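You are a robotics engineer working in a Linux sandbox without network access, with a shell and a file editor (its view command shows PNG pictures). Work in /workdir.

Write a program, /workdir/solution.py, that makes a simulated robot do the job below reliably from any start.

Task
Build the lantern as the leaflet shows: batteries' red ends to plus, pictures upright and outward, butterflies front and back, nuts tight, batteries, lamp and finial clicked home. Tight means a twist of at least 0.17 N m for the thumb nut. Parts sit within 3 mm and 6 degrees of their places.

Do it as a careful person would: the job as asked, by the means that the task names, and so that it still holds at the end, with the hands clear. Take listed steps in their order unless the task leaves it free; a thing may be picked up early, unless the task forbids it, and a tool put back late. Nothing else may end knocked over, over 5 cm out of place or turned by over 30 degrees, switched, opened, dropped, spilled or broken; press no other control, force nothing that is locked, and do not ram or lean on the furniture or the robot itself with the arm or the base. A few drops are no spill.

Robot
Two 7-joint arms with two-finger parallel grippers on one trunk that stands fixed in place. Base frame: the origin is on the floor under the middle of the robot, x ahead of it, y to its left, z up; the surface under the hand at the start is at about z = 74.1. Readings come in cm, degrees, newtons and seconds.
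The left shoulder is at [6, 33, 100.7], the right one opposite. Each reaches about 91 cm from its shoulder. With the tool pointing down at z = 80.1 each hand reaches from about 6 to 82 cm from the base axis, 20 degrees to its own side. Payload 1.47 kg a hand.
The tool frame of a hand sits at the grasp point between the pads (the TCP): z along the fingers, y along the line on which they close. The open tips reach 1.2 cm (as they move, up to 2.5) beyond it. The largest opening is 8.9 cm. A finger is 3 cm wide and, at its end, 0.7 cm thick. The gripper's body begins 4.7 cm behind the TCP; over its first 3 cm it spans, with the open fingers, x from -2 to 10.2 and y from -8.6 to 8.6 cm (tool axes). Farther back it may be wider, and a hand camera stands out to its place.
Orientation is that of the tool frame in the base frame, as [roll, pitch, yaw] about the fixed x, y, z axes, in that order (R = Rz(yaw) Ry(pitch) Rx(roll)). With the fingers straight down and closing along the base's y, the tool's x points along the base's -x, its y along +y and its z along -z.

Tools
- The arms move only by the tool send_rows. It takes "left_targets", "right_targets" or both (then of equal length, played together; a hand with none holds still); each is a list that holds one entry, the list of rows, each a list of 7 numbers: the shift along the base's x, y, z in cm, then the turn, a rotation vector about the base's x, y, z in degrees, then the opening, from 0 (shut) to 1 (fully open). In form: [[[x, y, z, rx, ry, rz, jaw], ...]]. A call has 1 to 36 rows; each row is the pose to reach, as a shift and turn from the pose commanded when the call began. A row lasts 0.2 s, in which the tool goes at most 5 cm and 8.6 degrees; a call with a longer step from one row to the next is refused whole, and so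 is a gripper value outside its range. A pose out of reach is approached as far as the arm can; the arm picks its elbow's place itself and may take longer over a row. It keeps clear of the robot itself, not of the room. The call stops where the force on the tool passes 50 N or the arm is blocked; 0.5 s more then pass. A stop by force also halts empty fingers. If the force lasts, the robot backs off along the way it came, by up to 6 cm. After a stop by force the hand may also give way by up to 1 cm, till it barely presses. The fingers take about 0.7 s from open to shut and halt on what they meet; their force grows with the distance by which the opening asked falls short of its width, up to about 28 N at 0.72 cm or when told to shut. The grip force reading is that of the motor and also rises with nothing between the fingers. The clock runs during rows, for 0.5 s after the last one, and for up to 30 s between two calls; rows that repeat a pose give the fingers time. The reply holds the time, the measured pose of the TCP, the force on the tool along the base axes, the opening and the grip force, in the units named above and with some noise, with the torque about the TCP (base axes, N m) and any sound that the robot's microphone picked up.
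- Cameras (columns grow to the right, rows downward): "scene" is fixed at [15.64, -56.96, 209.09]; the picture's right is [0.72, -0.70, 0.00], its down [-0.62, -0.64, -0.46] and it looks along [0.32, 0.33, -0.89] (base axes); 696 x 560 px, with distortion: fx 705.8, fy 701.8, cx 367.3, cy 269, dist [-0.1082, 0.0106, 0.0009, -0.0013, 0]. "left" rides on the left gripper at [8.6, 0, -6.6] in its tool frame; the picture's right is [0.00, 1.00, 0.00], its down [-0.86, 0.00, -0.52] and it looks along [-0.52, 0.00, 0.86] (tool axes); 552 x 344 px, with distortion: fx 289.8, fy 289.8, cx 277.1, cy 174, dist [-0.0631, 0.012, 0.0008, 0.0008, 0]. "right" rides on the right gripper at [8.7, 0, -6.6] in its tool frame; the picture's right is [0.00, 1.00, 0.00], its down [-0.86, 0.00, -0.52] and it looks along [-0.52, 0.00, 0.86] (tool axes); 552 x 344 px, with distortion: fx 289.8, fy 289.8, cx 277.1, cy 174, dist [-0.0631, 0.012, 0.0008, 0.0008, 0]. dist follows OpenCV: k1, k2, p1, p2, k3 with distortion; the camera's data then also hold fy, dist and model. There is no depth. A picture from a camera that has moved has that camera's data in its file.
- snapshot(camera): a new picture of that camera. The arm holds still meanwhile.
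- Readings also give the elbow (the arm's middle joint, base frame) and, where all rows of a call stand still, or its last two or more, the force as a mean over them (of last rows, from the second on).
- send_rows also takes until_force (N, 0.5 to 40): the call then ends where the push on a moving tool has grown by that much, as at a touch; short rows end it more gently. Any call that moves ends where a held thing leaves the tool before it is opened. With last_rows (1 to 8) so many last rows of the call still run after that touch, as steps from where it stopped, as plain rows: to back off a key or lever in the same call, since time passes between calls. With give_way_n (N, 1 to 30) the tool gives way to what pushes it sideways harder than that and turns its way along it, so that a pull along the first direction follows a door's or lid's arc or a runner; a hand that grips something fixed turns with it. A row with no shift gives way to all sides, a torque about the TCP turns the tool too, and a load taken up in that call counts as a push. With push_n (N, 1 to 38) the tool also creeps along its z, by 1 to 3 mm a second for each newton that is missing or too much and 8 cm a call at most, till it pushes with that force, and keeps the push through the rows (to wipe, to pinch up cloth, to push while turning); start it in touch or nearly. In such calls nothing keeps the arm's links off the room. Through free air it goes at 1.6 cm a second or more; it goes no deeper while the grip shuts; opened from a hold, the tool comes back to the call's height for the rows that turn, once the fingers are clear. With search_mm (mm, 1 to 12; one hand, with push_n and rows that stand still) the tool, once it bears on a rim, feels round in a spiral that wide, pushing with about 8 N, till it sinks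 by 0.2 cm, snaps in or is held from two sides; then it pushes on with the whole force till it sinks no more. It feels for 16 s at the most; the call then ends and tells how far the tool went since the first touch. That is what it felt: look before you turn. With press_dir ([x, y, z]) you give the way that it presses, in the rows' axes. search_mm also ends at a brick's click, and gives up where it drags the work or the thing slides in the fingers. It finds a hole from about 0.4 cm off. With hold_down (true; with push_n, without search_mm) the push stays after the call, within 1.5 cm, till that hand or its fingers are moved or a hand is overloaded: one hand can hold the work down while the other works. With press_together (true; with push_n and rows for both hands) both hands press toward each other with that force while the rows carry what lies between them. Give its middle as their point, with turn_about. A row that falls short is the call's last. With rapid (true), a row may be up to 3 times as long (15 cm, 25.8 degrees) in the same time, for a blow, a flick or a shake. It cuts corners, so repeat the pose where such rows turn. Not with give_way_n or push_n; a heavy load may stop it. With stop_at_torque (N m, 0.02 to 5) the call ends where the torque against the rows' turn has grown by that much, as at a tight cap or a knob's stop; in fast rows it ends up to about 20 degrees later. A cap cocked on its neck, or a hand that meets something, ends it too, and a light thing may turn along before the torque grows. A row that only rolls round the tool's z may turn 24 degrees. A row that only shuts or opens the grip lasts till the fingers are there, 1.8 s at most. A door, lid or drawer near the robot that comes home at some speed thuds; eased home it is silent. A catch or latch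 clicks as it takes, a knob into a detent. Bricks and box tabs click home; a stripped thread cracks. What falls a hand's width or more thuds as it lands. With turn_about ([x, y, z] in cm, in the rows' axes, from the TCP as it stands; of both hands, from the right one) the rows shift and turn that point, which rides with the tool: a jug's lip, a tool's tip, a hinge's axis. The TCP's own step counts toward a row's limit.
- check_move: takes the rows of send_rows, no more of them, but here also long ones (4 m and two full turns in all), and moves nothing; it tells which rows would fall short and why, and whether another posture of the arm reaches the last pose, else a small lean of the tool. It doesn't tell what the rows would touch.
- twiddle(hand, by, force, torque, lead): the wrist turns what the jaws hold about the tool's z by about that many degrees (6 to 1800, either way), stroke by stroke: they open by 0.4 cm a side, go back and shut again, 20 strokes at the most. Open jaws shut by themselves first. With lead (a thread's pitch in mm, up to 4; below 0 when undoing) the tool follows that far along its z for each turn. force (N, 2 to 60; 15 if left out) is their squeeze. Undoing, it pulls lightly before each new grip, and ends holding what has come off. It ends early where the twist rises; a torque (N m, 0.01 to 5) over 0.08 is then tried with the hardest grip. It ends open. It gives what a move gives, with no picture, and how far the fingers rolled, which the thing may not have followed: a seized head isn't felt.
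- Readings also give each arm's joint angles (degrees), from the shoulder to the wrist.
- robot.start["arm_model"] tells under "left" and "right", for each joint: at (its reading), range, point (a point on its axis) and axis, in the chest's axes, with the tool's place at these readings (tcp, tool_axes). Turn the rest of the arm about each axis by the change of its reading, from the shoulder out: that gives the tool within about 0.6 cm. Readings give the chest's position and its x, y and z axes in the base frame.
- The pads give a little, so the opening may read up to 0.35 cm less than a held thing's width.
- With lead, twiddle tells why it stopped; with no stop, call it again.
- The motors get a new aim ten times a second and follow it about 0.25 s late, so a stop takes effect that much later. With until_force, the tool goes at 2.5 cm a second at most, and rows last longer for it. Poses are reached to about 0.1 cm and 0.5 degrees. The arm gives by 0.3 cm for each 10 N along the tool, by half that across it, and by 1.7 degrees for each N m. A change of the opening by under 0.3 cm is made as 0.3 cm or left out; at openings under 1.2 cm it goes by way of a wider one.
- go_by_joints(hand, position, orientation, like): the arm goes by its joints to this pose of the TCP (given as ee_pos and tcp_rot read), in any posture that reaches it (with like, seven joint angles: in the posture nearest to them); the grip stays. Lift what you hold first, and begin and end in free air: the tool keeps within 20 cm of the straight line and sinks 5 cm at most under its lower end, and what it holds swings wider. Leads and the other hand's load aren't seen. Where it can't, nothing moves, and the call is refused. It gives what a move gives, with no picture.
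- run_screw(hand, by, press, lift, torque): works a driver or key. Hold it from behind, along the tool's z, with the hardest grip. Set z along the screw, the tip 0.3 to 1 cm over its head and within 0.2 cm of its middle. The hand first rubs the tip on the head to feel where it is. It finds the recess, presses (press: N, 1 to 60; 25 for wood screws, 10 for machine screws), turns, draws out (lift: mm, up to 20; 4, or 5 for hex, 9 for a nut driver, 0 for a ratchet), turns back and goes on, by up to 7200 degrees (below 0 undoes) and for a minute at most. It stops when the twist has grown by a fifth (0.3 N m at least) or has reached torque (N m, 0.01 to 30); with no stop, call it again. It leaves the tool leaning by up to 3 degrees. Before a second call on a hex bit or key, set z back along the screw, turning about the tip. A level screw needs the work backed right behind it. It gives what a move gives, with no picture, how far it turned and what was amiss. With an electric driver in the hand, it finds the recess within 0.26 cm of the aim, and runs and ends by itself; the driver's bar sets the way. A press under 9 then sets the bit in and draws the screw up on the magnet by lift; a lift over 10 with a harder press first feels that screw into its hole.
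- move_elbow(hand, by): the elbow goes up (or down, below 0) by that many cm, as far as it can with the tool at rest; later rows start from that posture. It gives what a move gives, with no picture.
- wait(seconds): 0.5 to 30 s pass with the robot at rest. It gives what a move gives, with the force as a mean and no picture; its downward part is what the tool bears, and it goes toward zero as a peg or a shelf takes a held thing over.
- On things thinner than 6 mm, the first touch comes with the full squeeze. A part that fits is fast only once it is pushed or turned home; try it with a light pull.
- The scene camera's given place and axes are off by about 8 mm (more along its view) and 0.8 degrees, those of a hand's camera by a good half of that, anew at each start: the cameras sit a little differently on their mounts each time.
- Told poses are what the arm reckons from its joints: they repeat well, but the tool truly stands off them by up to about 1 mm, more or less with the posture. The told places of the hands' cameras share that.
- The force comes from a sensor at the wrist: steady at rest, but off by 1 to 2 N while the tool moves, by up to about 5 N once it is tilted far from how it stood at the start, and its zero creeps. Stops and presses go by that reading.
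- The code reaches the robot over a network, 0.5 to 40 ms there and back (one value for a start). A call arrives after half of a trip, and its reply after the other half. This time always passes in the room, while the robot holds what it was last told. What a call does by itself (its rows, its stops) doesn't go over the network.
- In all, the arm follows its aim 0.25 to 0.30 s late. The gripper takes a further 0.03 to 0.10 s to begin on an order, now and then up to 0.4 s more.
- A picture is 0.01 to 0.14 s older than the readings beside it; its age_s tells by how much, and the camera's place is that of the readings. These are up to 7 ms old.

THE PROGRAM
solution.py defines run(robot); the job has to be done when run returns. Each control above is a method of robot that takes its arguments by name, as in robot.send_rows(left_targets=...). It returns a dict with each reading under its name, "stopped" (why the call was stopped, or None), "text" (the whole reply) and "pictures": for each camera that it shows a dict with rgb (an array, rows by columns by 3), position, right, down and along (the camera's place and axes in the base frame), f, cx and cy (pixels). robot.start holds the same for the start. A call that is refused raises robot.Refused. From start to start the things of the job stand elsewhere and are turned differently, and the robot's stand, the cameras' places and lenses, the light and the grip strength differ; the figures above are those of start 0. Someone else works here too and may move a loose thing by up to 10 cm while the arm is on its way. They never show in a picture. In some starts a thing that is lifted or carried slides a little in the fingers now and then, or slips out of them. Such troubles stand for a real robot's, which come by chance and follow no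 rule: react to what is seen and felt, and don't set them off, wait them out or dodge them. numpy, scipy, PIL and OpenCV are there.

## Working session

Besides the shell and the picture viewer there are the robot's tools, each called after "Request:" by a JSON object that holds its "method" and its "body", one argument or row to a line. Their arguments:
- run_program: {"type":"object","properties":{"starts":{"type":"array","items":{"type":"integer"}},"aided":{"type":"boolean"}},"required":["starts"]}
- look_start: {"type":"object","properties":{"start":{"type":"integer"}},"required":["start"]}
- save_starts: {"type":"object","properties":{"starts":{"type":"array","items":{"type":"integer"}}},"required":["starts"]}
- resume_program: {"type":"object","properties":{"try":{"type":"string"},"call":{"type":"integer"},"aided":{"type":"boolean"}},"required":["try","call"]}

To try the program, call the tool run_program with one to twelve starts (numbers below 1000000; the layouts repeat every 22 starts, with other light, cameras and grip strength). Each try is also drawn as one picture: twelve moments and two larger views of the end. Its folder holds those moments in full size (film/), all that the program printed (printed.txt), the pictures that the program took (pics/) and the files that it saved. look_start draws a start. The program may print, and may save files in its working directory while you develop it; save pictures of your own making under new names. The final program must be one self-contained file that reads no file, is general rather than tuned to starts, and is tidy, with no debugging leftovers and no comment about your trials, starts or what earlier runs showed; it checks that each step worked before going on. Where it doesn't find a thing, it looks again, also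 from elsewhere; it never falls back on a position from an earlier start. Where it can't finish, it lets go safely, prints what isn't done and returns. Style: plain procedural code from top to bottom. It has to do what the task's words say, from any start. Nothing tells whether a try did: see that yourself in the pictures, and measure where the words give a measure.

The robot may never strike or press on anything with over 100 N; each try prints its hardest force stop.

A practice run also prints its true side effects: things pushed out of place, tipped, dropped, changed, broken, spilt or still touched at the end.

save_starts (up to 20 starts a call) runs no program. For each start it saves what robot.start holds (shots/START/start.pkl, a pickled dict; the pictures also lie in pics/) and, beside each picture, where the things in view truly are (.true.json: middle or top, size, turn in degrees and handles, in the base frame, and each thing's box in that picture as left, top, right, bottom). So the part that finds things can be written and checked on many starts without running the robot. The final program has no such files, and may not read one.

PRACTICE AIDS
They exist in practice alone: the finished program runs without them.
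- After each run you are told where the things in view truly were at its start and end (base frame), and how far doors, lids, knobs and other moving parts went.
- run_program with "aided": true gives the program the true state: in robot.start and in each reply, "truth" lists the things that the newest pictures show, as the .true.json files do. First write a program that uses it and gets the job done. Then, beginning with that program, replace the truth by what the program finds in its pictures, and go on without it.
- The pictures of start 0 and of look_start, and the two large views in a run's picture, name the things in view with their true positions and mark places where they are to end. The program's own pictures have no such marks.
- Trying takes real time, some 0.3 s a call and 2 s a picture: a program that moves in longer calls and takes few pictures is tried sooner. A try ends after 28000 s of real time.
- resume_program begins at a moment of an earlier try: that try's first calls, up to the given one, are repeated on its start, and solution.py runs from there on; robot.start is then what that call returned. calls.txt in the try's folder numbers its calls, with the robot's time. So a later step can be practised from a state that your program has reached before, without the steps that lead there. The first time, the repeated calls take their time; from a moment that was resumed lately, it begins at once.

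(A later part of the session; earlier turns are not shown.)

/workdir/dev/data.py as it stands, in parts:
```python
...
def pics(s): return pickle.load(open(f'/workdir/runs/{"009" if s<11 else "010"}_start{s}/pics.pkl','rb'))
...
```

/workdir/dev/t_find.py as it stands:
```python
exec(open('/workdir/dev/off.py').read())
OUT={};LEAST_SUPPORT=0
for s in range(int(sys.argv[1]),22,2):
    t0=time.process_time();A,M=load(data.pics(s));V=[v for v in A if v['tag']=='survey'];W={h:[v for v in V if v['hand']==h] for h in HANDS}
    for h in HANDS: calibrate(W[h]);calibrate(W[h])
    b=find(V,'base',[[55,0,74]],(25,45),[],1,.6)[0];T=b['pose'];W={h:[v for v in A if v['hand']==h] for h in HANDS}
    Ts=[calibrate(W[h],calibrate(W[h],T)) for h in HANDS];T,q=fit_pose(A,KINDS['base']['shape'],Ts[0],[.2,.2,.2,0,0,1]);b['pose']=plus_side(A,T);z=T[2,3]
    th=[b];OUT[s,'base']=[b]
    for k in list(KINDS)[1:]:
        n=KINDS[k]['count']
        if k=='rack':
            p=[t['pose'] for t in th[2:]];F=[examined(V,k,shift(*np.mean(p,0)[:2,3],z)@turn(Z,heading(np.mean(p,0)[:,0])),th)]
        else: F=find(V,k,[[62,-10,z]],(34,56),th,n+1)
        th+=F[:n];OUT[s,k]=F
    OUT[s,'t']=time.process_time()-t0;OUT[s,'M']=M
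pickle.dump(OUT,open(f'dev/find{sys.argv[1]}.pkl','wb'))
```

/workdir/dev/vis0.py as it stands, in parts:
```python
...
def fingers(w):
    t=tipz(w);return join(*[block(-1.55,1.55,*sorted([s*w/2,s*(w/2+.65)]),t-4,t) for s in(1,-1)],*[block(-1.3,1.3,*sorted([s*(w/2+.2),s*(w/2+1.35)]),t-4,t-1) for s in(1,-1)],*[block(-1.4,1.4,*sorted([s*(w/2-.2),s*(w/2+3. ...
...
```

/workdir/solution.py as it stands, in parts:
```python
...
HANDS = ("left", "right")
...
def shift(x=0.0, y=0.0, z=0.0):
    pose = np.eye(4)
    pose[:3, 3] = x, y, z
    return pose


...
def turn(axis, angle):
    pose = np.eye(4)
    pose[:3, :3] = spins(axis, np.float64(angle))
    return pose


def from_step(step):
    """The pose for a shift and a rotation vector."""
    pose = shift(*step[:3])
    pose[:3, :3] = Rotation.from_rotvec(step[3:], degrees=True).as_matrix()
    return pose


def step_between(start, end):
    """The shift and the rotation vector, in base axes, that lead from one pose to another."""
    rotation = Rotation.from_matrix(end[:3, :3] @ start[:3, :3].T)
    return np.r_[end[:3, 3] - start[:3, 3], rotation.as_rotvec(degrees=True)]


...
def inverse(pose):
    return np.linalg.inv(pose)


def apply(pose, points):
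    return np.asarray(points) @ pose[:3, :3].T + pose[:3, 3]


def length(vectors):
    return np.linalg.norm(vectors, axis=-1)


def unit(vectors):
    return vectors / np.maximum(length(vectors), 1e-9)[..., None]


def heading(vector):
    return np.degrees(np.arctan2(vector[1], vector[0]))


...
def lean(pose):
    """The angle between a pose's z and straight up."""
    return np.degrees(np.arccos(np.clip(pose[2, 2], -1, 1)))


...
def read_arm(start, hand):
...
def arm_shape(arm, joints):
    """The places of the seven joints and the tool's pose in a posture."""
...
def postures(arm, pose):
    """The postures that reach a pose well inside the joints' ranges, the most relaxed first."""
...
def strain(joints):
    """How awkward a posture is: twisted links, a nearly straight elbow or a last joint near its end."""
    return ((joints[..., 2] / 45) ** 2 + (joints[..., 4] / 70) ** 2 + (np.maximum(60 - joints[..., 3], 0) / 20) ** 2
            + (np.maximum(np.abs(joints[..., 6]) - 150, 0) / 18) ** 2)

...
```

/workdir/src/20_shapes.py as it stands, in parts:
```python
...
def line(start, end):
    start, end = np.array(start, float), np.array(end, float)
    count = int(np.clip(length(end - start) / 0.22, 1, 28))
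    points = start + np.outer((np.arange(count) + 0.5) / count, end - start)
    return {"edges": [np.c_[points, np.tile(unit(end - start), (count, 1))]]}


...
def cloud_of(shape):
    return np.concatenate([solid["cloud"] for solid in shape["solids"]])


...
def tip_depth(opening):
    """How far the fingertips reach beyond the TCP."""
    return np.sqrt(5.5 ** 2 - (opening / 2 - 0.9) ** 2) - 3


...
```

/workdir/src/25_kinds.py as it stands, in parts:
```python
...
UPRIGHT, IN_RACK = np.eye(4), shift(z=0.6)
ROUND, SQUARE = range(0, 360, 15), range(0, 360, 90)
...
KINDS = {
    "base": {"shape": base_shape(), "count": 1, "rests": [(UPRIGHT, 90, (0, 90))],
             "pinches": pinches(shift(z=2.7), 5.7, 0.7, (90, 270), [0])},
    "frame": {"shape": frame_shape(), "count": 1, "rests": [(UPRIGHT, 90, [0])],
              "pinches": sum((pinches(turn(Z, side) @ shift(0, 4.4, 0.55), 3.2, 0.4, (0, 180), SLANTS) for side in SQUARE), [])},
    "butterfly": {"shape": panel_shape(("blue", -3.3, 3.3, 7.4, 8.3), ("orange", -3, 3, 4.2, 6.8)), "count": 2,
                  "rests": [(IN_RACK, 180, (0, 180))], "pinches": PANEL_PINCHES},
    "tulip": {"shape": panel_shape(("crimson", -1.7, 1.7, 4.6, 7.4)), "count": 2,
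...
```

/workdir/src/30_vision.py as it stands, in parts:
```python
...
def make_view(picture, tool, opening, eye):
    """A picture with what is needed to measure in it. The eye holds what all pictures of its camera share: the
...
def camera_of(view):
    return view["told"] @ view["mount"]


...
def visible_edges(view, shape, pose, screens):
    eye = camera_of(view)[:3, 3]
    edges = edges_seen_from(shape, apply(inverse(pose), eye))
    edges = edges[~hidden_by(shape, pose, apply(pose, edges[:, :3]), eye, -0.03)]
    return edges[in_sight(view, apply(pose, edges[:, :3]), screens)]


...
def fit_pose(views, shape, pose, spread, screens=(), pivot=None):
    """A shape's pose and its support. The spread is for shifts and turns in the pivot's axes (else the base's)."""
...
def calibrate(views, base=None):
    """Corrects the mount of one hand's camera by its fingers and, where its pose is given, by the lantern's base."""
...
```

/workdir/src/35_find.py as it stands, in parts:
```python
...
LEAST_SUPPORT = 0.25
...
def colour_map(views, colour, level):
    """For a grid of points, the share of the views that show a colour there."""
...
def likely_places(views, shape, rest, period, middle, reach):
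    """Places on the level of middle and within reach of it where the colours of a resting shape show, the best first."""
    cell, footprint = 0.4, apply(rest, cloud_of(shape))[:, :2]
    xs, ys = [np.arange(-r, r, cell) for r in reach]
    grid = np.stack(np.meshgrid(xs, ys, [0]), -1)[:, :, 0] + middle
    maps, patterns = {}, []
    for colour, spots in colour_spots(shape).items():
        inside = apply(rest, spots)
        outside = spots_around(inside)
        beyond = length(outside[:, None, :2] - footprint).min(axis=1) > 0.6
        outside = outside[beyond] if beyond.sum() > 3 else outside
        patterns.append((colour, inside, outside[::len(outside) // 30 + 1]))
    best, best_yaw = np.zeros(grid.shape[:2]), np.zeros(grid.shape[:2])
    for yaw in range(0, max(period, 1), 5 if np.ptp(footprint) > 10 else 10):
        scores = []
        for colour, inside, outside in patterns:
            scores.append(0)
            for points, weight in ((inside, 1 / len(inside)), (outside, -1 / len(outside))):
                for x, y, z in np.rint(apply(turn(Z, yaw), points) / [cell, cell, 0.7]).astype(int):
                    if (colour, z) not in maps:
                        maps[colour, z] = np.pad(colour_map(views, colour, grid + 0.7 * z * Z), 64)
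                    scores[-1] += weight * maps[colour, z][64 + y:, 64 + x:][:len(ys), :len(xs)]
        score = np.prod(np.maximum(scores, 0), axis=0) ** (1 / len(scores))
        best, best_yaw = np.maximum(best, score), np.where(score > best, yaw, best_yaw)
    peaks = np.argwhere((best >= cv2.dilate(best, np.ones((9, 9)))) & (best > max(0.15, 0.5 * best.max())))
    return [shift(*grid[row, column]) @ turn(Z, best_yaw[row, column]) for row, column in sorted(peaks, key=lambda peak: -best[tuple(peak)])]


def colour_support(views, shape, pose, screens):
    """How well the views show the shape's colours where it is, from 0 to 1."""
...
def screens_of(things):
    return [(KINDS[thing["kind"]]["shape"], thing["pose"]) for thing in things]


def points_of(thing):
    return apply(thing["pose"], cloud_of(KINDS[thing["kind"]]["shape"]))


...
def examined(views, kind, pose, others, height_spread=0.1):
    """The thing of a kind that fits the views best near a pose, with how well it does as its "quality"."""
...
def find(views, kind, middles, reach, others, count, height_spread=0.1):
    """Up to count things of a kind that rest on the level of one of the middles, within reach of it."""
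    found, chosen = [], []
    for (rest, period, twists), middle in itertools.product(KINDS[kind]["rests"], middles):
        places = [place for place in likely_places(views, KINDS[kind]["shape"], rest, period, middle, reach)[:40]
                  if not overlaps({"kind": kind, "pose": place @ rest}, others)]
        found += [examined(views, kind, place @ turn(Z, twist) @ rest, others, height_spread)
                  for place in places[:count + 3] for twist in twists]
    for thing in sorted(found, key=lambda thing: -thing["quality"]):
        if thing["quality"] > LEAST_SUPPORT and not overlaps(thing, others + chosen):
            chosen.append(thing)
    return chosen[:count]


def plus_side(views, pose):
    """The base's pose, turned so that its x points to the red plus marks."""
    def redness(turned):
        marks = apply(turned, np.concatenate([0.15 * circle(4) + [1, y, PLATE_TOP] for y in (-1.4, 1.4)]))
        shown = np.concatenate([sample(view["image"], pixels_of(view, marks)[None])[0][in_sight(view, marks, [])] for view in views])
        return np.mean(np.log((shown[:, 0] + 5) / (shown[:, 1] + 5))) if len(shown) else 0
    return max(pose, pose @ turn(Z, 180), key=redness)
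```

View /workdir/view/s.png

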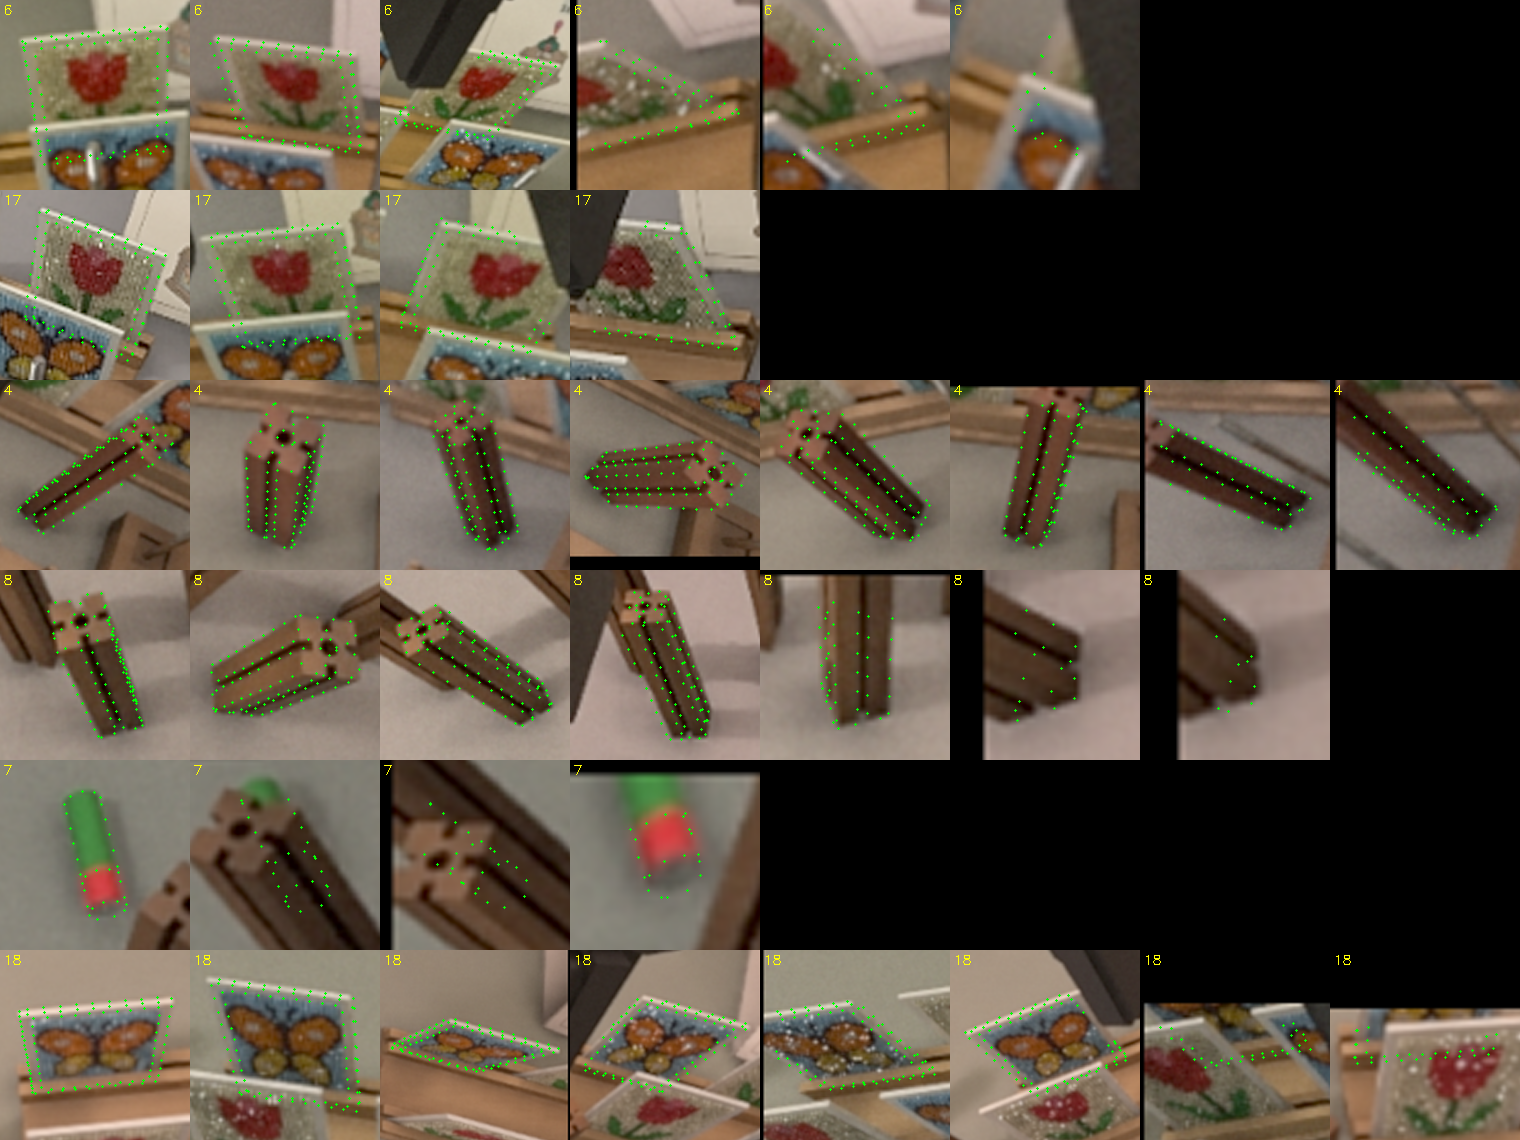

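```bash
cd /workdir && python - <<'E'
s=open('src/35_find.py').read()
s=s.replace("(outside, -1 / len(outside))","(outside, -0.5 / len(outside))").replace("max(0.15, 0.5 * best.max())","max(0.15, 0.3 * best.max())")
s=s.replace('''        found += [examined(views, kind, place @ turn(Z, twist) @ rest, others, height_spread)
                  for place in places[:count + 3] for twist in twists]
''','''        poses = [place @ turn(Z, twist) @ rest for place in places[:2 * count + 3] for twist in twists]
        found += [examined(views, kind, pose, others, height_spread) for pose in poses
                  if colour_support(views, KINDS[kind]["shape"], pose, []) > 0.2]
''')
open('src/35_find.py','w').write(s)
s=open('src/25_kinds.py').read()
s=s.replace('''"count": 2,
              "rests": [(IN_RACK, 180, (0, 180))]''','''"count": 2,
              "rests": [(IN_RACK, 0, range(0, 360, 24))]''')
open('src/25_kinds.py','w').write(s)
E
cat > src/40_plan.py <<'E'


# ---------------------------------------------------------------- planning
# The "shop" is a dict with the robot and its last reply, the arms, the table's height, the things that were found
# (kind, pose and, once built in, the seat in the base's frame) and the low clutter that is not part of the kit.

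def tool_at(position, yaw, pitch=0.0):
    """The tool pointing down with its camera looking towards yaw, and pitched that way."""
    return shift(*position) @ turn(Z, yaw) @ turn(Y, 180 - pitch)


def tilt(tool):
    return 180 - lean(tool)


def hand_boxes(narrow, wide):
    """The room that the hand takes at openings from narrow to wide, as boxes (x0, x1, y0, y1, z0, z1) for y >= 0."""
    tip, half = tip_depth(narrow), wide / 2
    return np.array([[-1.55, 1.55, narrow / 2, half + 0.75, -3, tip], [-0.8, 0.8, half, half + 1.45, -3, tip - 1],
                     [-1.5, 1.5, half, half + 2.5, -5, tip - 3.5], [-1.3, 1.3, half, min(half + 5.1, 8.6), -10, tip - 5.3],
                     [-2.2, 3.2, -1, 5.3, -15, -4.6], [-3.8, 3.8, -1, 5.3, -15, -7.9], [-5.6, 0, -1, 2, -12, -8.2],
                     [0, 10.8, -1, 1.6, -12, -6.5], [-5.5, 5.5, -1, 5.5, -28, -14]])


def gap_to_boxes(points, boxes):
    if not len(points):
        return 99.0
    return np.maximum(boxes[:, ::2, None] - points.T, points.T - boxes[:, 1::2, None]).max(axis=1).min()


def hand_gap(tool, boxes, points):
    """The hand's distance from the nearest of the points."""
    local = apply(inverse(tool), points)
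    local[:, 1] = np.abs(local[:, 1])
    return gap_to_boxes(local[(local[:, 1] < 13) & (np.abs(local[:, 0] - 2) < 13) & (local[:, 2] < 7)], boxes)


def body_height(tool, boxes):
    """The height of the lowest corner of the hand, leaving out the fingers."""
    spans = boxes[2:].reshape(-1, 3, 2) * tool[2, :3, None]
    return tool[2, 3] + np.min(spans[:, 0].min(axis=1) - np.abs(spans[:, 1, 1]) + spans[:, 2].min(axis=1))


def load_gap(kind, pose, points):
    cloud = cloud_of(KINDS[kind]["shape"])
    return gap_to_boxes(apply(inverse(pose), points), np.c_[cloud.min(axis=0), cloud.max(axis=0)].reshape(1, 6))


def forearm_gap(arm, joints, points):
    places = arm_shape(arm, joints)[0]
    links = np.r_[np.linspace(places[3], places[4], 6), places[5:]]
    near = points[points[:, 2] > links[:, 2].min() - 12]
    return length(near[:, None] - links).min() - 6.5 if len(near) else 99.0


def obstacles(shop, *left_out):
    return np.concatenate([shop["clutter"]] + [points_of(thing) for thing in others_than(shop, *left_out)])


def others_than(shop, *left_out):
    return [thing for thing in shop["things"] if not any(thing is other for other in left_out)]


def posture_for(arm, tool, points):
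    """The most relaxed posture that reaches a pose with the wrist off the trunk and the forearm off the points."""
    for joints in postures(arm, tool)[:24:3]:
        wrist = arm_shape(arm, joints)[0][4:]
        if wrist[:, 0].min() > 19 and forearm_gap(arm, joints, points) > 2:
            return joints
    return None


def pose_cost(shop, hand, tool, boxes, points):
    """How awkward and how tight a pose of the hand is; infinite where it cannot be taken."""
    gap = hand_gap(tool, boxes, points)
    if gap < 0.05 or body_height(tool, boxes) < shop["table"] + 0.8:
        return np.inf
    joints = posture_for(shop[hand], tool, points)
    return np.inf if joints is None else 0.4 * strain(joints) + 1.5 / (min(gap, 3) + 0.2)


def grasps(part):
    """The ways to pinch a part as it lies, the plainest first: each with the tool in the part's frame as "grip"."""
    floor, found = points_of(part)[:, 2].min(), []
    for pinch, width, deepest in KINDS[part["kind"]]["pinches"]:
        pose = part["pose"] @ pinch
        if tilt(pose) < 56 and abs(pose[2, 1]) < 0.15:
            room = [(pose[2, 3] - floor - 0.14 - (1.55 - aside) * abs(pose[2, 0])) / -pose[2, 2] for aside in (0, 0.6, 1.2)]
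            choice = next((i for i in (0, 1) if room[i] > 0.7 * deepest), 2)
            depth = min(room[choice], deepest)
            if depth > 0.2:
                found.append({"grip": pinch @ shift(0.6 * choice * np.sign(pose[2, 0]), 0, depth - tip_depth(width)),
                              "width": width, "depth": depth, "cost": tilt(pose) / 10 + choice + width / 3})
    return sorted(found, key=lambda grasp: grasp["cost"])


def opening_for(width):
    return min(width + 1.6, FULL_OPENING)


def backed_off(tool, distance):
    """Where the hand comes from on its way to a grasp."""
    return shift(*distance * unit(0.7 * Z - tool[:3, 2])) @ tool


def best_plan(shop, part, goals, short=0.0, lead=3.0, most_tilt=56, hands=HANDS):
    """The cheapest hand, grasp and goal pose with which a part can be taken and set down, or None. The hand lets go
    when the part is short of its goal by short, and comes down the last stretch, lead, in a straight line."""
    points, best = obstacles(shop, part), {"cost": np.inf}
    for grasp, hand in itertools.product(grasps(part), hands):
        cost, width = grasp["cost"] + 0.5 * shop[hand]["parked"], grasp["width"]
        tool, boxes = part["pose"] @ grasp["grip"], hand_boxes(width, opening_for(width))
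        options = [goal for goal in goals if tilt(goal @ grasp["grip"]) < most_tilt]
        if cost + 1 > best["cost"] or not options:
            continue
        cost += pose_cost(shop, hand, tool, boxes, points)
        if cost + 0.5 >= best["cost"] or any(pose_cost(shop, hand, backed_off(tool, d), boxes, points) == np.inf for d in (3, 7)):
            continue
        boxes = hand_boxes(width, min(width + LETTING_GO, FULL_OPENING))
        for goal in options:
            tool = goal @ grasp["grip"]
            total = cost + tilt(tool) / 20 + pose_cost(shop, hand, shift(z=short) @ tool, boxes, points)
            if total < best["cost"] and pose_cost(shop, hand, shift(z=lead) @ tool, boxes, points) < np.inf:
                best = {**grasp, "cost": total, "hand": hand, "goal": goal}
    return best if best["cost"] < np.inf else None


def free_places(shop, part, radius):
    """Places on the table with nothing else within radius, the handiest for both arms first."""
    points = obstacles(shop, part)[::2, :2]
    places = np.array(list(itertools.product(np.arange(28, 60, 2), np.arange(-30, 31, 2), [shop["table"]])))
    gaps = np.array([length(points - place[:2]).min() for place in places]) - radius
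    costs = length(places[:, :2] - [41, 0]) - 1.5 * np.minimum(gaps, 5)
    return [place for place, gap in zip(places[np.argsort(costs)], gaps[np.argsort(costs)]) if gap > 0]
E
cat > src/45_arm.py <<'E'


# ---------------------------------------------------------------- moving the arms
# A step that goes wrong raises RuntimeError, and the job then looks again and tries anew.

FULL_OPENING = 8.88
LETTING_GO = 0.7


def tool_of(shop, hand):
    tool = shift(*shop["reply"][hand + "_ee_pos"])
    tool[:3, :3] = Rotation.from_euler("xyz", shop["reply"][hand + "_tcp_rot"], degrees=True).as_matrix()
    return tool


def opening_of(shop, hand):
    return shop["reply"][hand + "_opening"]


def send(shop, hand, steps, **options):
    """Plays rows of shifts and turns with the grip as it is set. Returns whether they ran to their end."""
    rows = [[*map(float, step), shop[hand]["jaw"]] for step in steps]
    shop["reply"] = shop["robot"].send_rows(**{hand + "_targets": [rows]}, **options)
    return not shop["reply"]["stopped"] and "out of reach" not in shop["reply"]["text"]


def move(shop, hand, target, speed=14.0, **options):
    """Moves the tool in a straight line. Returns whether it got there."""
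    while True:
        step = step_between(tool_of(shop, hand), target)
        count = int(max(length(step[:3]) / (0.2 * speed), length(step[3:]) / 7)) + 1
        arrived = send(shop, hand, [step * row / count for row in range(1, min(count, 36) + 1)], **options)
        if count <= 36 or not arrived:
            return arrived


def lift(shop, hand, height, speed=10.0, **options):
    return move(shop, hand, shift(z=height) @ tool_of(shop, hand), speed, **options)


def set_opening(shop, hand, opening):
    shop[hand]["jaw"] = min(opening / FULL_OPENING, 1.0)
    send(shop, hand, [np.zeros(6)])


def look(shop, hand):
    picture = shop["robot"].snapshot(camera=hand)["pictures"][hand]
    return make_view(picture, tool_of(shop, hand), opening_of(shop, hand), shop[hand]["eye"])


def require(condition, trouble):
    if not condition:
        raise RuntimeError(trouble)


def holding(shop, hand):
    load = shop[hand]["load"]
    return load is not None and abs(opening_of(shop, hand) + 0.1 - load["width"]) < 0.45


def free_gap(shop, hand, tool, points):
    """How far the hand and its load are from the points when the tool is at a pose."""
    opening, load = opening_of(shop, hand), shop[hand]["load"]
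    gap = hand_gap(tool, hand_boxes(opening, max(opening, shop[hand]["jaw"] * FULL_OPENING)), points)
    return min(gap, load_gap(load["part"]["kind"], tool @ inverse(load["grip"]), points)) if load else gap


def raised(shop, hand, tool, level, points):
    """A pose at least as high as level from which a straight, free line leads down to tool, or None."""
    rise = max(level - tool[2, 3], 0)
    inward = unit((shop[hand]["points"][0] - tool[:3, 3]) * [1, 1, 0])
    enough = min(free_gap(shop, hand, tool, points) - 0.05, 0.8)
    for slope in (0, 0.25, 0.6, 1.2):
        way = [shift(*(Z + slope * inward) * height) @ tool for height in np.linspace(rise, 0, int(rise / 1.5) + 1, endpoint=False)]
        if posture_for(shop[hand], way[0], points) is not None and all(free_gap(shop, hand, pose, points) > enough for pose in way):
            return way[0]
    return None


def swing_is_free(shop, hand, start, end, points):
    """Whether the arm keeps well off the points and the table while its joints go evenly from start to end."""
    load = shop[hand]["load"]
    for joints in np.linspace(start, end, int(np.abs(end - start).max() / 5) + 8):
        tool = arm_shape(shop[hand], joints)[1]
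        lowest = min(body_height(tool, hand_boxes(0, FULL_OPENING)), tool[2, 3] - 3)
        if load:
            lowest = min(lowest, points_of({**load["part"], "pose": tool @ inverse(load["grip"])})[:, 2].min())
        if min(lowest - shop["table"], free_gap(shop, hand, tool, points), forearm_gap(shop[hand], joints, points)) < 2.5:
            return False
    return True


def travel(shop, hand, target):
    """Takes the tool up, across and down to a pose in free air, no higher than is needed to keep clear."""
    arm, points = shop[hand], obstacles(shop, shop[hand]["load"] and shop[hand]["load"]["part"])
    arm["parked"] = False
    for level in shop["table"] + np.arange(0, 50, 5):
        up, over = [raised(shop, hand, tool, level, points) for tool in (tool_of(shop, hand), target)]
        if up is None or over is None:
            continue
        starts, end = postures(arm, up), posture_for(arm, over, points)
        start = starts[np.argmin(length(starts - shop["reply"][hand + "_joint angles"]))]
        if swing_is_free(shop, hand, start, end, points):
            if up[2, 3] > tool_of(shop, hand)[2, 3] + 0.3:
                require(move(shop, hand, up), "the hand was stopped on its way up")
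            try:
                shop["reply"] = shop["robot"].go_by_joints(
                    hand=hand, position=over[:3, 3].tolist(), like=end.tolist(),
                    orientation=Rotation.from_matrix(over[:3, :3]).as_euler("xyz", degrees=True).tolist())
            except shop["robot"].Refused:
                continue
            require(not shop["reply"]["stopped"], "the hand was stopped on its way across")
            require(over[2, 3] < target[2, 3] + 0.01 or move(shop, hand, target), "the hand was stopped on its way down")
            return
    raise RuntimeError("no free way was found")


def park(shop, hand):
    side = 1 if hand == "left" else -1
    if not shop[hand]["parked"]:
        travel(shop, hand, tool_at([30, 42 * side, 108], 30 * side))
        shop[hand]["parked"] = True


def go_to(shop, hand, target):
    """Travels with one hand, once the other is out of the way."""
    park(shop, HANDS[hand == "left"])
    travel(shop, hand, target)
E
cat > src/50_look.py <<'E'


# ---------------------------------------------------------------- looking round

TABLE_MIDDLE, TABLE_REACH = (60, -10), (36, 56)
SURVEY = ((-5, 36, -10), (-5, 57, -5), (18, 57, -5), (38, 57, -5), (42, 40, -10), (18, 36, -10))


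def survey_views(shop, pitched=0):
    """Pictures of the whole table by both hands, from places given by bearing and distance from the shoulder."""
    views = []
    for hand, side in (("left", -1), ("right", 1)):
        set_opening(shop, hand, FULL_OPENING)
        for bearing, distance, pitch in SURVEY:
            position = shop[hand]["points"][0] + apply(turn(Z, side * bearing), [distance, 0, 4])
            go_to(shop, hand, tool_at(position, side * (bearing - 20), pitch + pitched))
            views.append(look(shop, hand))
    return views


def viewpoints(shop, hand, point, distance):
    """Poses, well apart, from which a hand's camera looks at a point from a distance: the handiest first."""
    points, boxes, chosen = obstacles(shop), hand_boxes(0, FULL_OPENING), []
    tools = [tool_at(point, yaw, pitch) @ shift(0.52 * distance - 8.6, 0, 6.6 - 0.86 * distance)
             for yaw in range(0, 360, 30) for pitch in (-10, 5, 20)]
    costs = [tilt(tool) / 10 + pose_cost(shop, hand, tool, boxes, points) for tool in tools]
    for index in np.argsort(costs):
        tool = tools[index]
        if costs[index] < np.inf and hand_gap(tool, boxes, points) > 3 and all(tool[:3, 1] @ other[:3, 1] < 0.3 for other in chosen):
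            chosen.append(tool)
    return chosen


def views_of(shop, hand, point, count, distance=28):
    views = []
    if not shop[hand]["load"]:
        set_opening(shop, hand, FULL_OPENING)
    for tool in viewpoints(shop, hand, point, distance)[:count]:
        go_to(shop, hand, tool)
        views.append(look(shop, hand))
    return views


def place_base(shop, pose):
    """Notes where the base stands, with all that is built on it."""
    pose = shift(*pose[:3, 3]) @ turn(Z, heading(pose[:3, 0]))
    for thing in built(shop):
        thing["pose"] = pose @ thing["seat"]


def built(shop):
    return [thing for thing in shop["things"] if thing["seat"] is not None]


def loose(shop, *kinds):
    return [thing for thing in shop["things"] if thing["seat"] is None and thing["kind"] in kinds]


def calibrate_on_base(shop, hands, earlier_views, count):
    """Has each hand look at the base from several sides, which gives its camera's mount and the table's height."""
    heights = []
    for hand in hands:
        views = views_of(shop, hand, shop["base"]["pose"][:3, 3] + 3 * Z, count, 26)
        views += [view for view in earlier_views if view["mount"] is shop[hand]["eye"]["mount"]]
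        place_base(shop, plus_side(views, calibrate(views, calibrate(views, shop["base"]["pose"]))))
        heights.append(shop["base"]["pose"][2, 3])
    shop["table"] = np.mean(heights)


def find_missing(shop, views, kinds, middle, reach, levels=(0,)):
    """Adds to the shop's things those of the given kinds that are not known and show in the views."""
    for kind in kinds:
        missing = KINDS[kind]["count"] - sum(thing["kind"] == kind for thing in shop["things"])
        panels = [thing["pose"] for thing in loose(shop, "butterfly", "tulip")]
        if missing and kind == "rack" and len(panels) == 4:
            centre = np.mean(panels, axis=0)
            pose = shift(*centre[:2, 3], shop["table"]) @ turn(Z, heading(centre[:, 0]))
            shop["things"].append(examined(views, kind, pose, shop["things"]))
        elif missing and kind != "rack":
            middles = [[*middle[:2], shop["table"] + level] for level in levels]
            shop["things"] += find(views, kind, middles, reach, shop["things"], missing)


def find_clutter(shop, views):
    """Points on whatever else lies on the table."""
    grid = np.stack(np.meshgrid(np.arange(26, 90, 0.7), np.arange(-56, 60, 0.7), [shop["table"] + 0.7]), -1)[:, :, 0]
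    covered = cv2.morphologyEx(np.uint8(colour_map(views, "any", grid) > 0.7), cv2.MORPH_OPEN, np.ones((3, 3), np.uint8))
    known = np.concatenate([points_of(thing)[::3, :2] for thing in shop["things"]])
    points = np.array([point for point in grid[covered > 0] if length(known - point[:2]).min() > 2]).reshape(-1, 3)
    shop["clutter"] = np.r_[points, points + Z]


def survey(shop):
    views = survey_views(shop)
    for hand in HANDS:
        own = [view for view in views if view["mount"] is shop[hand]["eye"]["mount"]]
        shop[hand]["eye"]["table"][:] = np.median([view["image"][::8, ::8] for view in own], axis=(0, 1, 2))
        calibrate(own)
        calibrate(own)
    shop["things"] = find(views, "base", [[*TABLE_MIDDLE, shop["table"]]], TABLE_REACH, [], 1, 0.6)
    require(shop["things"], "the base was not found")
    shop["base"] = shop["things"][0]
    shop["base"]["seat"], shop["table"] = np.eye(4), shop["base"]["pose"][2, 3]
    find_missing(shop, views, ["leaflet"], TABLE_MIDDLE, TABLE_REACH)
    calibrate_on_base(shop, HANDS[::-1], views, 2)
    shop["things"] = [shop["base"]]
    find_missing(shop, views, KINDS, TABLE_MIDDLE, TABLE_REACH)
    find_clutter(shop, views)


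def search(shop, hand, kind, around=None):
    """Looks for a missing part: first round a point, if there is one, then over the whole table."""
    wanted = len(loose(shop, kind)) + 1
    if around is not None:
        views = views_of(shop, hand, [*around[:2], shop["table"] + 2], 2, 32)
        if views:
            find_missing(shop, views, [kind], around, (18, 18), (0, PLATE_TOP))
    for pitched in (0, 8):
        if len(loose(shop, kind)) < wanted:
            find_missing(shop, survey_views(shop, pitched), [kind], TABLE_MIDDLE, TABLE_REACH, (0, PLATE_TOP))
    require(len(loose(shop, kind)) >= wanted, f"the {kind} was not found")


def lantern_fit(shop, view, things, spread):
    """The shift and turn of the base, in its own frame, that lay some of the built things on a view, and the support."""
    base = shop["base"]["pose"]
    sights = [(view, visible_edges(view, *screens_of([thing])[0], screens_of(others_than(shop, thing)))) for thing in things]
    seats = [thing["seat"] for thing, sight in zip(things, sights) if len(sight[1]) > 5]
    if not seats:
        return np.eye(4), 0.0
    before = inverse(camera_of(view)) @ base
    step, support = fit([sight for sight in sights if len(sight[1]) > 5], lambda step: before @ from_step(step) @ seats, spread)
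    return from_step(step), support
E
cat > src/60_job.py <<'E'


# ---------------------------------------------------------------- handling parts

def take(shop, part, plan):
    """Picks a part up, looking at it twice on the way. Returns False if it turns out to lie elsewhere."""
    hand, kind, planned = plan["hand"], part["kind"], part["pose"]
    set_opening(shop, hand, FULL_OPENING)
    go_to(shop, hand, backed_off(planned @ plan["grip"], 7))
    views = [look(shop, hand)]
    part.update(examined(views, kind, planned, others_than(shop, part)))
    if part["quality"] < LEAST_SUPPORT:
        shop["things"] = others_than(shop, part)
        search(shop, hand, kind, planned[:3, 3])
        return False
    if length(step_between(planned, part["pose"]) / [1, 1, 1, 10, 10, 10]) > 1.2:
        return False
    tool = part["pose"] @ plan["grip"]
    shop[hand]["jaw"] = opening_for(plan["width"]) / FULL_OPENING
    require(move(shop, hand, backed_off(tool, 2 * plan["depth"] + 1.5), 6), "the hand met something on its way")
    pose, support = fit_pose([look(shop, hand)], KINDS[kind]["shape"], part["pose"], [0.15, 0.15, 0.03, 0, 0, 2], screens_of(others_than(shop, part)))
    note("near", kind, part["quality"], support, step_between(part["pose"], pose))
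    part["pose"] = pose
    if support < LEAST_SUPPORT:
        return False
    tool = part["pose"] @ plan["grip"]
    move(shop, hand, tool, 2.5, until_force=6)
    require(length(step_between(tool_of(shop, hand), tool)[:3]) < 0.25, f"the fingers met something beside the {kind}")
    set_opening(shop, hand, 0)
    shop[hand]["load"] = {**plan, "part": part}
    require(holding(shop, hand), f"the fingers missed the {kind}")
    lift(shop, hand, 3, 6)
    require(holding(shop, hand), f"the {kind} slipped out")
    return True


def measure_load(shop, hand, view):
    """Finds how the part lies in the fingers."""
    load, tool = shop[hand]["load"], view["tool"]
    part = load["part"]
    require(holding(shop, hand), f"the {part['kind']} slipped out")
    pivot = tool @ shift(z=tip_depth(load["width"]) - load["depth"])
    was = tool @ inverse(load["grip"])
    part["pose"], support = fit_pose([view], KINDS[part["kind"]]["shape"], was, [0.15, 0.04, 0.1, 0.3, 1.5, 1.5], pivot=pivot)
    note("load", part["kind"], support, step_between(np.eye(4), inverse(pivot) @ part["pose"] @ inverse(was) @ pivot))
    load["grip"] = inverse(part["pose"]) @ tool


def measure_lantern(shop, view):
    change, support = lantern_fit(shop, view, built(shop), [0.25, 0.25, 0.1, 0, 0, 1.5])
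    note("lantern", support, step_between(np.eye(4), change))
    require(support > 0.2, "the lantern is not where it was")
    place_base(shop, shop["base"]["pose"] @ change)


def let_go(shop, hand, rise):
    load = shop[hand]["load"]
    load["part"]["pose"] = tool_of(shop, hand) @ inverse(load["grip"])
    set_opening(shop, hand, load["width"] + LETTING_GO)
    shop[hand]["load"] = None
    lift(shop, hand, rise)


def set_down(shop, hand, goal):
    """Puts the load on the table."""
    load = shop[hand]["load"]
    go_to(shop, hand, shift(z=3) @ goal @ load["grip"])
    measure_load(shop, hand, look(shop, hand))
    move(shop, hand, shift(z=0.6) @ goal @ load["grip"], 2.5, until_force=8)
    lift(shop, hand, -1.2, 0.8, until_force=4)
    let_go(shop, hand, 4)
    load["part"]["pose"] = goal


def centre_base(shop):
    """Stands the base where both hands reach all four sides of it, with a corner towards the robot."""
    base = shop["base"]
    for _ in range(4):
        place = free_places(shop, base, 11)[0]
        goals = [shift(*place) @ turn(Z, 45 + side) for side in SQUARE]
        goal = min(goals, key=lambda goal: abs(step_between(base["pose"], goal)[5]))
        if length(step_between(base["pose"], goal) / [4, 4, 4, 15, 15, 15]) < 1:
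            return
        plan = best_plan(shop, base, [goal]) or best_plan(shop, base, goals)
        require(plan, "the base cannot be moved")
        hand = plan["hand"]
        shop[hand]["jaw"] = opening_for(plan["width"]) / FULL_OPENING
        go_to(shop, hand, shift(z=13) @ base["pose"] @ plan["grip"])
        measure_lantern(shop, look(shop, hand))
        move(shop, hand, shift(z=4) @ base["pose"] @ plan["grip"], 6)
        require(move(shop, hand, base["pose"] @ plan["grip"], 2.5, until_force=8), "the fingers met something on the base")
        set_opening(shop, hand, 0)
        shop[hand]["load"] = {**plan, "part": base}
        require(holding(shop, hand), "the fingers missed the base")
        lift(shop, hand, 3, 6)
        set_down(shop, hand, plan["goal"])
        lift(shop, hand, 10)
        measure_lantern(shop, look(shop, hand))
        calibrate_on_base(shop, [hand, HANDS[hand == "left"]], [], 3)


# ---------------------------------------------------------------- the leaflet's steps

def steps():
    """For each part in the leaflet's order: its seat in the base's frame, the turns about its z that do as well, the
    heights over the seat at which it is lined up, and what carries it."""
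    def step(kind, seat, turns, heights, carrier, **more):
        return {"kind": kind, "seat": seat, "turns": turns, "heights": heights, "carrier": carrier, "short": 0, **more}
    sides = (("butterfly", 0), ("tulip", 90), ("butterfly", 180), ("tulip", 270))
    return ([step("battery", shift(0, y, 2.75) @ turn(Y, 90), [0], (13, 2.2), "base", click=0.7) for y in (-1.4, 1.4)]
            + [step("lamp", shift(z=PLATE_TOP), (0, 180), (13, 2.8), "base", click=4.8),
               step("shade", shift(z=4.06), ROUND, (11, 3.5), "lamp")]
            + [step("post", shift(x, y, 1.5), SQUARE, (13.5,), "base") for x, y in RODS]
            + [step(kind, turn(Z, side) @ shift(0, -4.6, PLATE_TOP), [0], (13, 9.9), "post", short=4) for kind, side in sides]
            + [step("frame", shift(z=10.7), SQUARE, (4.5,), "base")]
            + [step("nut", shift(x, y, 11.7), ROUND, (6, 2.4), "base", most_tilt=3) for x, y in RODS]
            + [step("roof", shift(z=11.1), ROUND, (5,), "frame"),
               step("finial", shift(z=15.1), ROUND, (6, 2.4), "roof", click=3.3)])


def relay(shop, part):
    """Sets a part down nearer, or on another face, so that it can be taken the way its seat needs."""
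    radius = length(np.ptp(cloud_of(KINDS[part["kind"]]["shape"]), axis=0)) / 2 + 3
    for (rest, _, _), place in itertools.product(KINDS[part["kind"]]["rests"], free_places(shop, part, radius)[:40:8]):
        plan = best_plan(shop, part, [shift(*place) @ turn(Z, yaw) @ rest for yaw in range(0, 360, 30)])
        if plan:
            if take(shop, part, plan):
                set_down(shop, plan["hand"], plan["goal"])
            return
    raise RuntimeError(f"the {part['kind']} cannot be reached")


def line_up(shop, hand, step, seat):
    """Brings the load over its seat, measuring both in the same pictures on the way down."""
    load = shop[hand]["load"]

    def over(height):
        return shift(z=height) @ shop["base"]["pose"] @ seat @ load["grip"]
    go_to(shop, hand, over(step["heights"][0]))
    for height in (*step["heights"][1:], step["heights"][-1]):
        view = look(shop, hand)
        measure_load(shop, hand, view)
        measure_lantern(shop, view)
        if step["carrier"] != "base":
            carriers = [thing for thing in built(shop) if thing["kind"] == step["carrier"]]
            change, support = lantern_fit(shop, view, carriers, [0.08, 0.08, 0, 0, 0, 0])
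            note("carrier", support, change[:2, 3])
        require(move(shop, hand, over(height), 6), "the hand was stopped over the seat")


def height_over(shop, hand, seat):
    return (tool_of(shop, hand) @ inverse(shop[hand]["load"]["grip"]) - shop["base"]["pose"] @ seat)[2, 3]


def build_in(shop, step):
    kind = step["kind"]
    if not loose(shop, kind):
        search(shop, None, kind)
    part = min(loose(shop, kind), key=lambda thing: length(thing["pose"][:2, 3]))
    goals = [shop["base"]["pose"] @ step["seat"] @ turn(Z, angle) for angle in step["turns"]]
    plan = best_plan(shop, part, goals, step["short"], step["heights"][0], step.get("most_tilt", 56))
    if not plan:
        relay(shop, part)
        return False
    hand, seat = plan["hand"], inverse(shop["base"]["pose"]) @ plan["goal"]
    note("plan", kind, hand, plan["cost"], tilt(part["pose"] @ plan["grip"]), plan["width"])
    if not take(shop, part, plan):
        return False
    line_up(shop, hand, step, seat)
    if step["short"]:
        lift(shop, hand, step["short"] - height_over(shop, hand, seat), 2, until_force=6)
    elif lift(shop, hand, 0.6 - height_over(shop, hand, seat), 2, until_force=6):
        lift(shop, hand, -1.2, 0.8, until_force=5)
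    note("touch", kind, height_over(shop, hand, seat))
    if "click" in step:
        for force in (12, 22, 30, 38):
            send(shop, hand, [np.zeros(6)] * 5, push_n=force, press_dir=[0, 0, -1])
            note("pushed", force, height_over(shop, hand, seat))
            if "click" in shop["reply"]["text"]:
                break
    if kind == "nut":
        shop["reply"] = shop["robot"].twiddle(hand=hand, by=1800, force=25, torque=0.22, lead=2)
        note("twiddled", height_over(shop, hand, seat))
    let_go(shop, hand, 8 if step["heights"][0] < 10 or kind in ("post", "butterfly", "tulip") else 13)
    part["seat"] = seat
    part["pose"] = shop["base"]["pose"] @ seat
    view = look(shop, hand)
    measure_lantern(shop, view)
    pose, support = fit_pose([view], KINDS[kind]["shape"], part["pose"], [0.1, 0.1, 0.3, 1, 1, 2], screens_of(others_than(shop, part)))
    note("seated", kind, support, step_between(part["pose"], pose))
    return True


def run(robot):
    shop = {"robot": robot, "reply": robot.start, "things": [], "clutter": np.zeros((0, 3)), "table": 74.1}
    for hand in HANDS:
        shop[hand] = {**read_arm(robot.start, hand), "jaw": 1.0, "load": None, "parked": False,
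                      "eye": {"mount": np.eye(4), "table": np.ones(3, np.float32)}}
    survey(shop)
    centre_base(shop)
    build(shop, steps())


def build(shop, todo):
    while todo:
        checkpoint(shop, todo)
        require(any(build_in(shop, todo[0]) for _ in range(5)), "too many attempts")
        todo.pop(0)
E
cat > dev/wrap.py <<'E'


# ---- development wrapper
import pickle, time, traceback, os
np.set_printoptions(precision=2, suppress=True, linewidth=220)
DEV = dict(n=0, log=[], truth=None, t=0)
def fmt(a):
    if isinstance(a, str): return a
    try: return str(np.round(np.array(a, float), 2).tolist()).replace(', ', ' ')
    except Exception: return str(a)
def note(*a): print(f"#{DEV['n']} t{DEV['t']:.0f}", *map(fmt, a))
def checkpoint(shop, todo):
    note('=== STEP', len(steps()) - len(todo), todo[0]['kind'] if todo else 'end', 'cpu', time.process_time())
    pickle.dump((DEV['n'], {k: v for k, v in shop.items() if k not in ('robot', 'reply')}, {k: v for k, v in shop['reply'].items() if k != 'pictures'}), open(f'state{len(steps()) - len(todo)}.pkl', 'wb'))
class Spy:
    def __init__(s, r): s.r = r; s.start = r.start; s.Refused = r.Refused
    def __getattr__(s, name):
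        def call(**kw):
            try: r = getattr(s.r, name)(**kw)
            except s.Refused as e:
                DEV['log'].append((name, kw, str(e))); note('REFUSED', name, str(e)[:200]); raise
            DEV['n'] += 1; DEV['t'] = r.get('time_s', DEV['t']); q = dict(r)
            q['pictures'] = {c: {**p, 'rgb': cv2.imencode('.png', np.asarray(p['rgb']))[1]} for c, p in (r.get('pictures') or {}).items()}
            DEV['log'].append((name, kw, q))
            if name == 'snapshot': DEV['truth'] = r.get('truth')
            else:
                h = kw.get('hand') or ('left' if 'left_targets' in kw else 'right')
                extra = [l for l in r['text'].split('\n') if not l.startswith(('left_', 'right_', 'chest', 'time_s')) and 'joints allow' not in l]
                opts = {k: v for k, v in kw.items() if k not in ('hand', 'like', 'position', 'orientation') and not k.endswith('targets')}
                if h + '_ee_pos' in r: print(f"   .{DEV['n']} {name[:4]} {h[0]}", opts or '', fmt(r[h + '_ee_pos']), 'F', fmt(r[h + '_force']), 'T', fmt(r[h + '_wrist_torque']), 'o', r[h + '_opening'], *extra)
            return r
        return call
real_run = run
def run(robot):
    try:
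        if RESUME:
            k, (n, shop, _) = RESUME; shop['robot'] = Spy(robot); shop['reply'] = _; DEV['n'] = n
            resumed(shop, k)
        else: real_run(Spy(robot))
    except Exception: print(traceback.format_exc()[-700:])
    finally:
        pickle.dump(({k: v for k, v in robot.start.items() if k != 'pictures'}, DEV['log']), open('log.pkl', 'wb')); note('END cpu', time.process_time())
def resumed(shop, k): build(shop, steps()[k:])
RESUME = None
E
cat > dev/mk.sh <<'E'
#!/bin/bash
# dev/mk.sh            -> dev solution.py ; dev/mk.sh RUN STEP -> resume version (prints call number)
cd /workdir; cat src/*.py dev/wrap.py > solution.py
if [ -n "$1" ]; then python - "$@" <<'P'
import sys,pickle,base64,zlib
b=open(f'runs/{sys.argv[1]}/state{sys.argv[2]}.pkl','rb').read();print('call',pickle.loads(b)[0])
open('solution.py','a').write(f"import base64,zlib\nRESUME=({sys.argv[2]},pickle.loads(zlib.decompress(base64.b64decode({base64.b64encode(zlib.compress(b))!r}))))\n")
P
fi
[ -n "$3" ] && cat "$3" >> solution.py
python -m py_compile solution.py
E
chmod +x dev/mk.sh; dev/mk.sh
cat > dev/t_plan.py <<'E'
exec(open('/workdir/dev/off.py').read())
O={**pickle.load(open('dev/find0.pkl','rb')),**pickle.load(open('dev/find1.pkl','rb'))}
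for s in range(int(sys.argv[1]),22,2):
    t0=time.process_time();start=pickle.load(open(f'shots/{s}/start.pkl','rb'))
    shop={'things':[t for k in KINDS for t in O[s,k][:KINDS[k]['count']]]};shop['base']=b=shop['things'][0];b['seat']=np.eye(4);shop['table']=b['pose'][2,3]
    for h in HANDS: shop[h]={**read_arm(start,h),'parked':False}
    find_clutter(shop,load([p for p in data.pics(s) if p['tag']=='survey'],O[s,'M'])[0])
    place=free_places(shop,b,11)[0];goals=[shift(*place)@turn(Z,45+a) for a in SQUARE];goal=min(goals,key=lambda g:abs(step_between(b['pose'],g)[5]))
    p=best_plan(shop,b,[goal]) or best_plan(shop,b,goals);out=[str(place[:2])+('' if p else 'NOBASE')];place_base(shop,p['goal'] if p else goal)
    for st in steps():
        k=st['kind']
        if not loose(shop,k): out.append('MISSING'+k);continue
        part=min(loose(shop,k),key=lambda t:length(t['pose'][:2,3]));tag=k[:2]
        for a in range(3):
            p=best_plan(shop,part,[b['pose']@st['seat']@turn(Z,a) for a in st['turns']],st['short'],st['heights'][0],st.get('most_tilt',56))
            if p or k in('tulip','butterfly'): break
            radius=length(np.ptp(cloud_of(KINDS[k]['shape']),axis=0))/2+3
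            for (rest,_,_),place in itertools.product(KINDS[k]['rests'],free_places(shop,part,radius)[:40:8]):
                r=best_plan(shop,part,[shift(*place)@turn(Z,y)@rest for y in range(0,360,30)])
                if r: break
            if not r: break
            tag+=f"(R{tilt(part['pose']@r['grip']):.0f})";part['pose']=r['goal']
        t=round(tilt(part['pose']@p['grip'])) if p else 0
        if not p: out.append(tag+'!FAIL')
        elif t>4 or '(' in tag or p['cost']>9: out.append(f"{tag}{p['hand'][0].upper()}{t}/{p['cost']:.0f}")
        part['seat']=st['seat'];part['pose']=b['pose']@st['seat']
    print(s,*out,f'{time.process_time()-t0:.0f}s',flush=True)
E
(python dev/t_find.py 0 & python dev/t_find.py 1; wait); python dev/t_find2.py; (timeout 400 python dev/t_plan.py 0 & timeout 400 python dev/t_plan.py 1; wait)
```

```text
base      [0.28 0.35 0.4 ] [0. 0. 0.] []
frame     [0.58 0.66 0.78] [0.08 0.13 0.14] [(1, 0.37, 0)]
butterfly [0.21 0.26 0.33] [0.06 0.12 0.13] [(5, 0.33, 2), (5, 0.35, 2), (6, 0.6, 1), (6, 0.39, 2), (11, 0.32, 0), (17, 0.37, 0), (18, 0.55, 0)]
tulip     [0.25 0.28 0.36] [0.08 0.17 0.22] [(1, 0.32, 0), (6, 0.41, 0), (6, 0.77, 0), (8, 0.32, 0), (9, 0.45, 1), (11, 0.31, 0), (16, 0.33, 0)]
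rack      [0.14 0.25 0.44] [0. 0. 0.] []
roof      [0.51 0.54 0.61] [0.12 0.14 0.15] [(16, 0.58, 0)]
lamp      [0.14 0.46 0.55] [0.12 0.18 0.23] [(13, 48.65, 65)]
shade     [0.56 0.64 0.72] [0.21 0.31 0.34] []
post      [0.45 0.51 0.6 ] [0.22 0.28 0.29] []
battery   [0.37 0.44 0.54] [0. 0. 0.] [(12, 0.55, 0), (16, 0.33, 1)]
finial    [0.23 0.36 0.51] [0.1  0.13 0.15] [(2, 84), (3, 85), (5, 84), (16, 84)]
nut       [0.56 0.63 0.72] [0.2  0.24 0.24] []
leaflet   [0.1  0.68 0.81] [0.05 0.21 0.45] []
16.82820620122727Traceback (most recent call last):
  File "/workdir/dev/t_plan.py", line 7, in <module>
    find_clutter(shop,load([p for p in data.pics(s) if p['tag']=='survey'],O[s,'M'])[0])
    ~~~~~~~~~~~~^^^^^^^^^^^^^^^^^^^^^^^^^^^^^^^^^^^^^^^^^^^^^^^^^^^^^^^^^^^^^^^^^^^^^^^^
  File "/workdir/src/50_look.py", line 87, in find_clutter
    covered = cv2.morphologyEx(np.uint8(colour_map(views, "any", grid) > 0.7), cv2.MORPH_OPEN, np.ones((3, 3), np.uint8))
                                        ~~~~~~~~~~^^^^^^^^^^^^^^^^^^^^
  File "/workdir/src/35_find.py", line 50, in colour_map
    shown += sample(tint(view, colour), pixels)
                    ~~~~^^^^^^^^^^^^^^
  File "/workdir/src/35_find.py", line 20, in tint
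    h0, h1, s0, s1, v0, v1 = COLOURS[colour]
                             ~~~~~~~^^^^^^^^
KeyError: 'any'
Traceback (most recent call last):
  File "/workdir/dev/t_plan.py", line 7, in <module>
    find_clutter(shop,load([p for p in data.pics(s) if p['tag']=='survey'],O[s,'M'])[0])
    ~~~~~~~~~~~~^^^^^^^^^^^^^^^^^^^^^^^^^^^^^^^^^^^^^^^^^^^^^^^^^^^^^^^^^^^^^^^^^^^^^^^^
  File "/workdir/src/50_look.py", line 87, in find_clutter
    covered = cv2.morphologyEx(np.uint8(colour_map(views, "any", grid) > 0.7), cv2.MORPH_OPEN, np.ones((3, 3), np.uint8))
                                        ~~~~~~~~~~^^^^^^^^^^^^^^^^^^^^
  File "/workdir/src/35_find.py", line 50, in colour_map
    shown += sample(tint(view, colour), pixels)
                    ~~~~^^^^^^^^^^^^^^
  File "/workdir/src/35_find.py", line 20, in tint
    h0, h1, s0, s1, v0, v1 = COLOURS[colour]
                             ~~~~~~~^^^^^^^^
KeyError: 'any'
```

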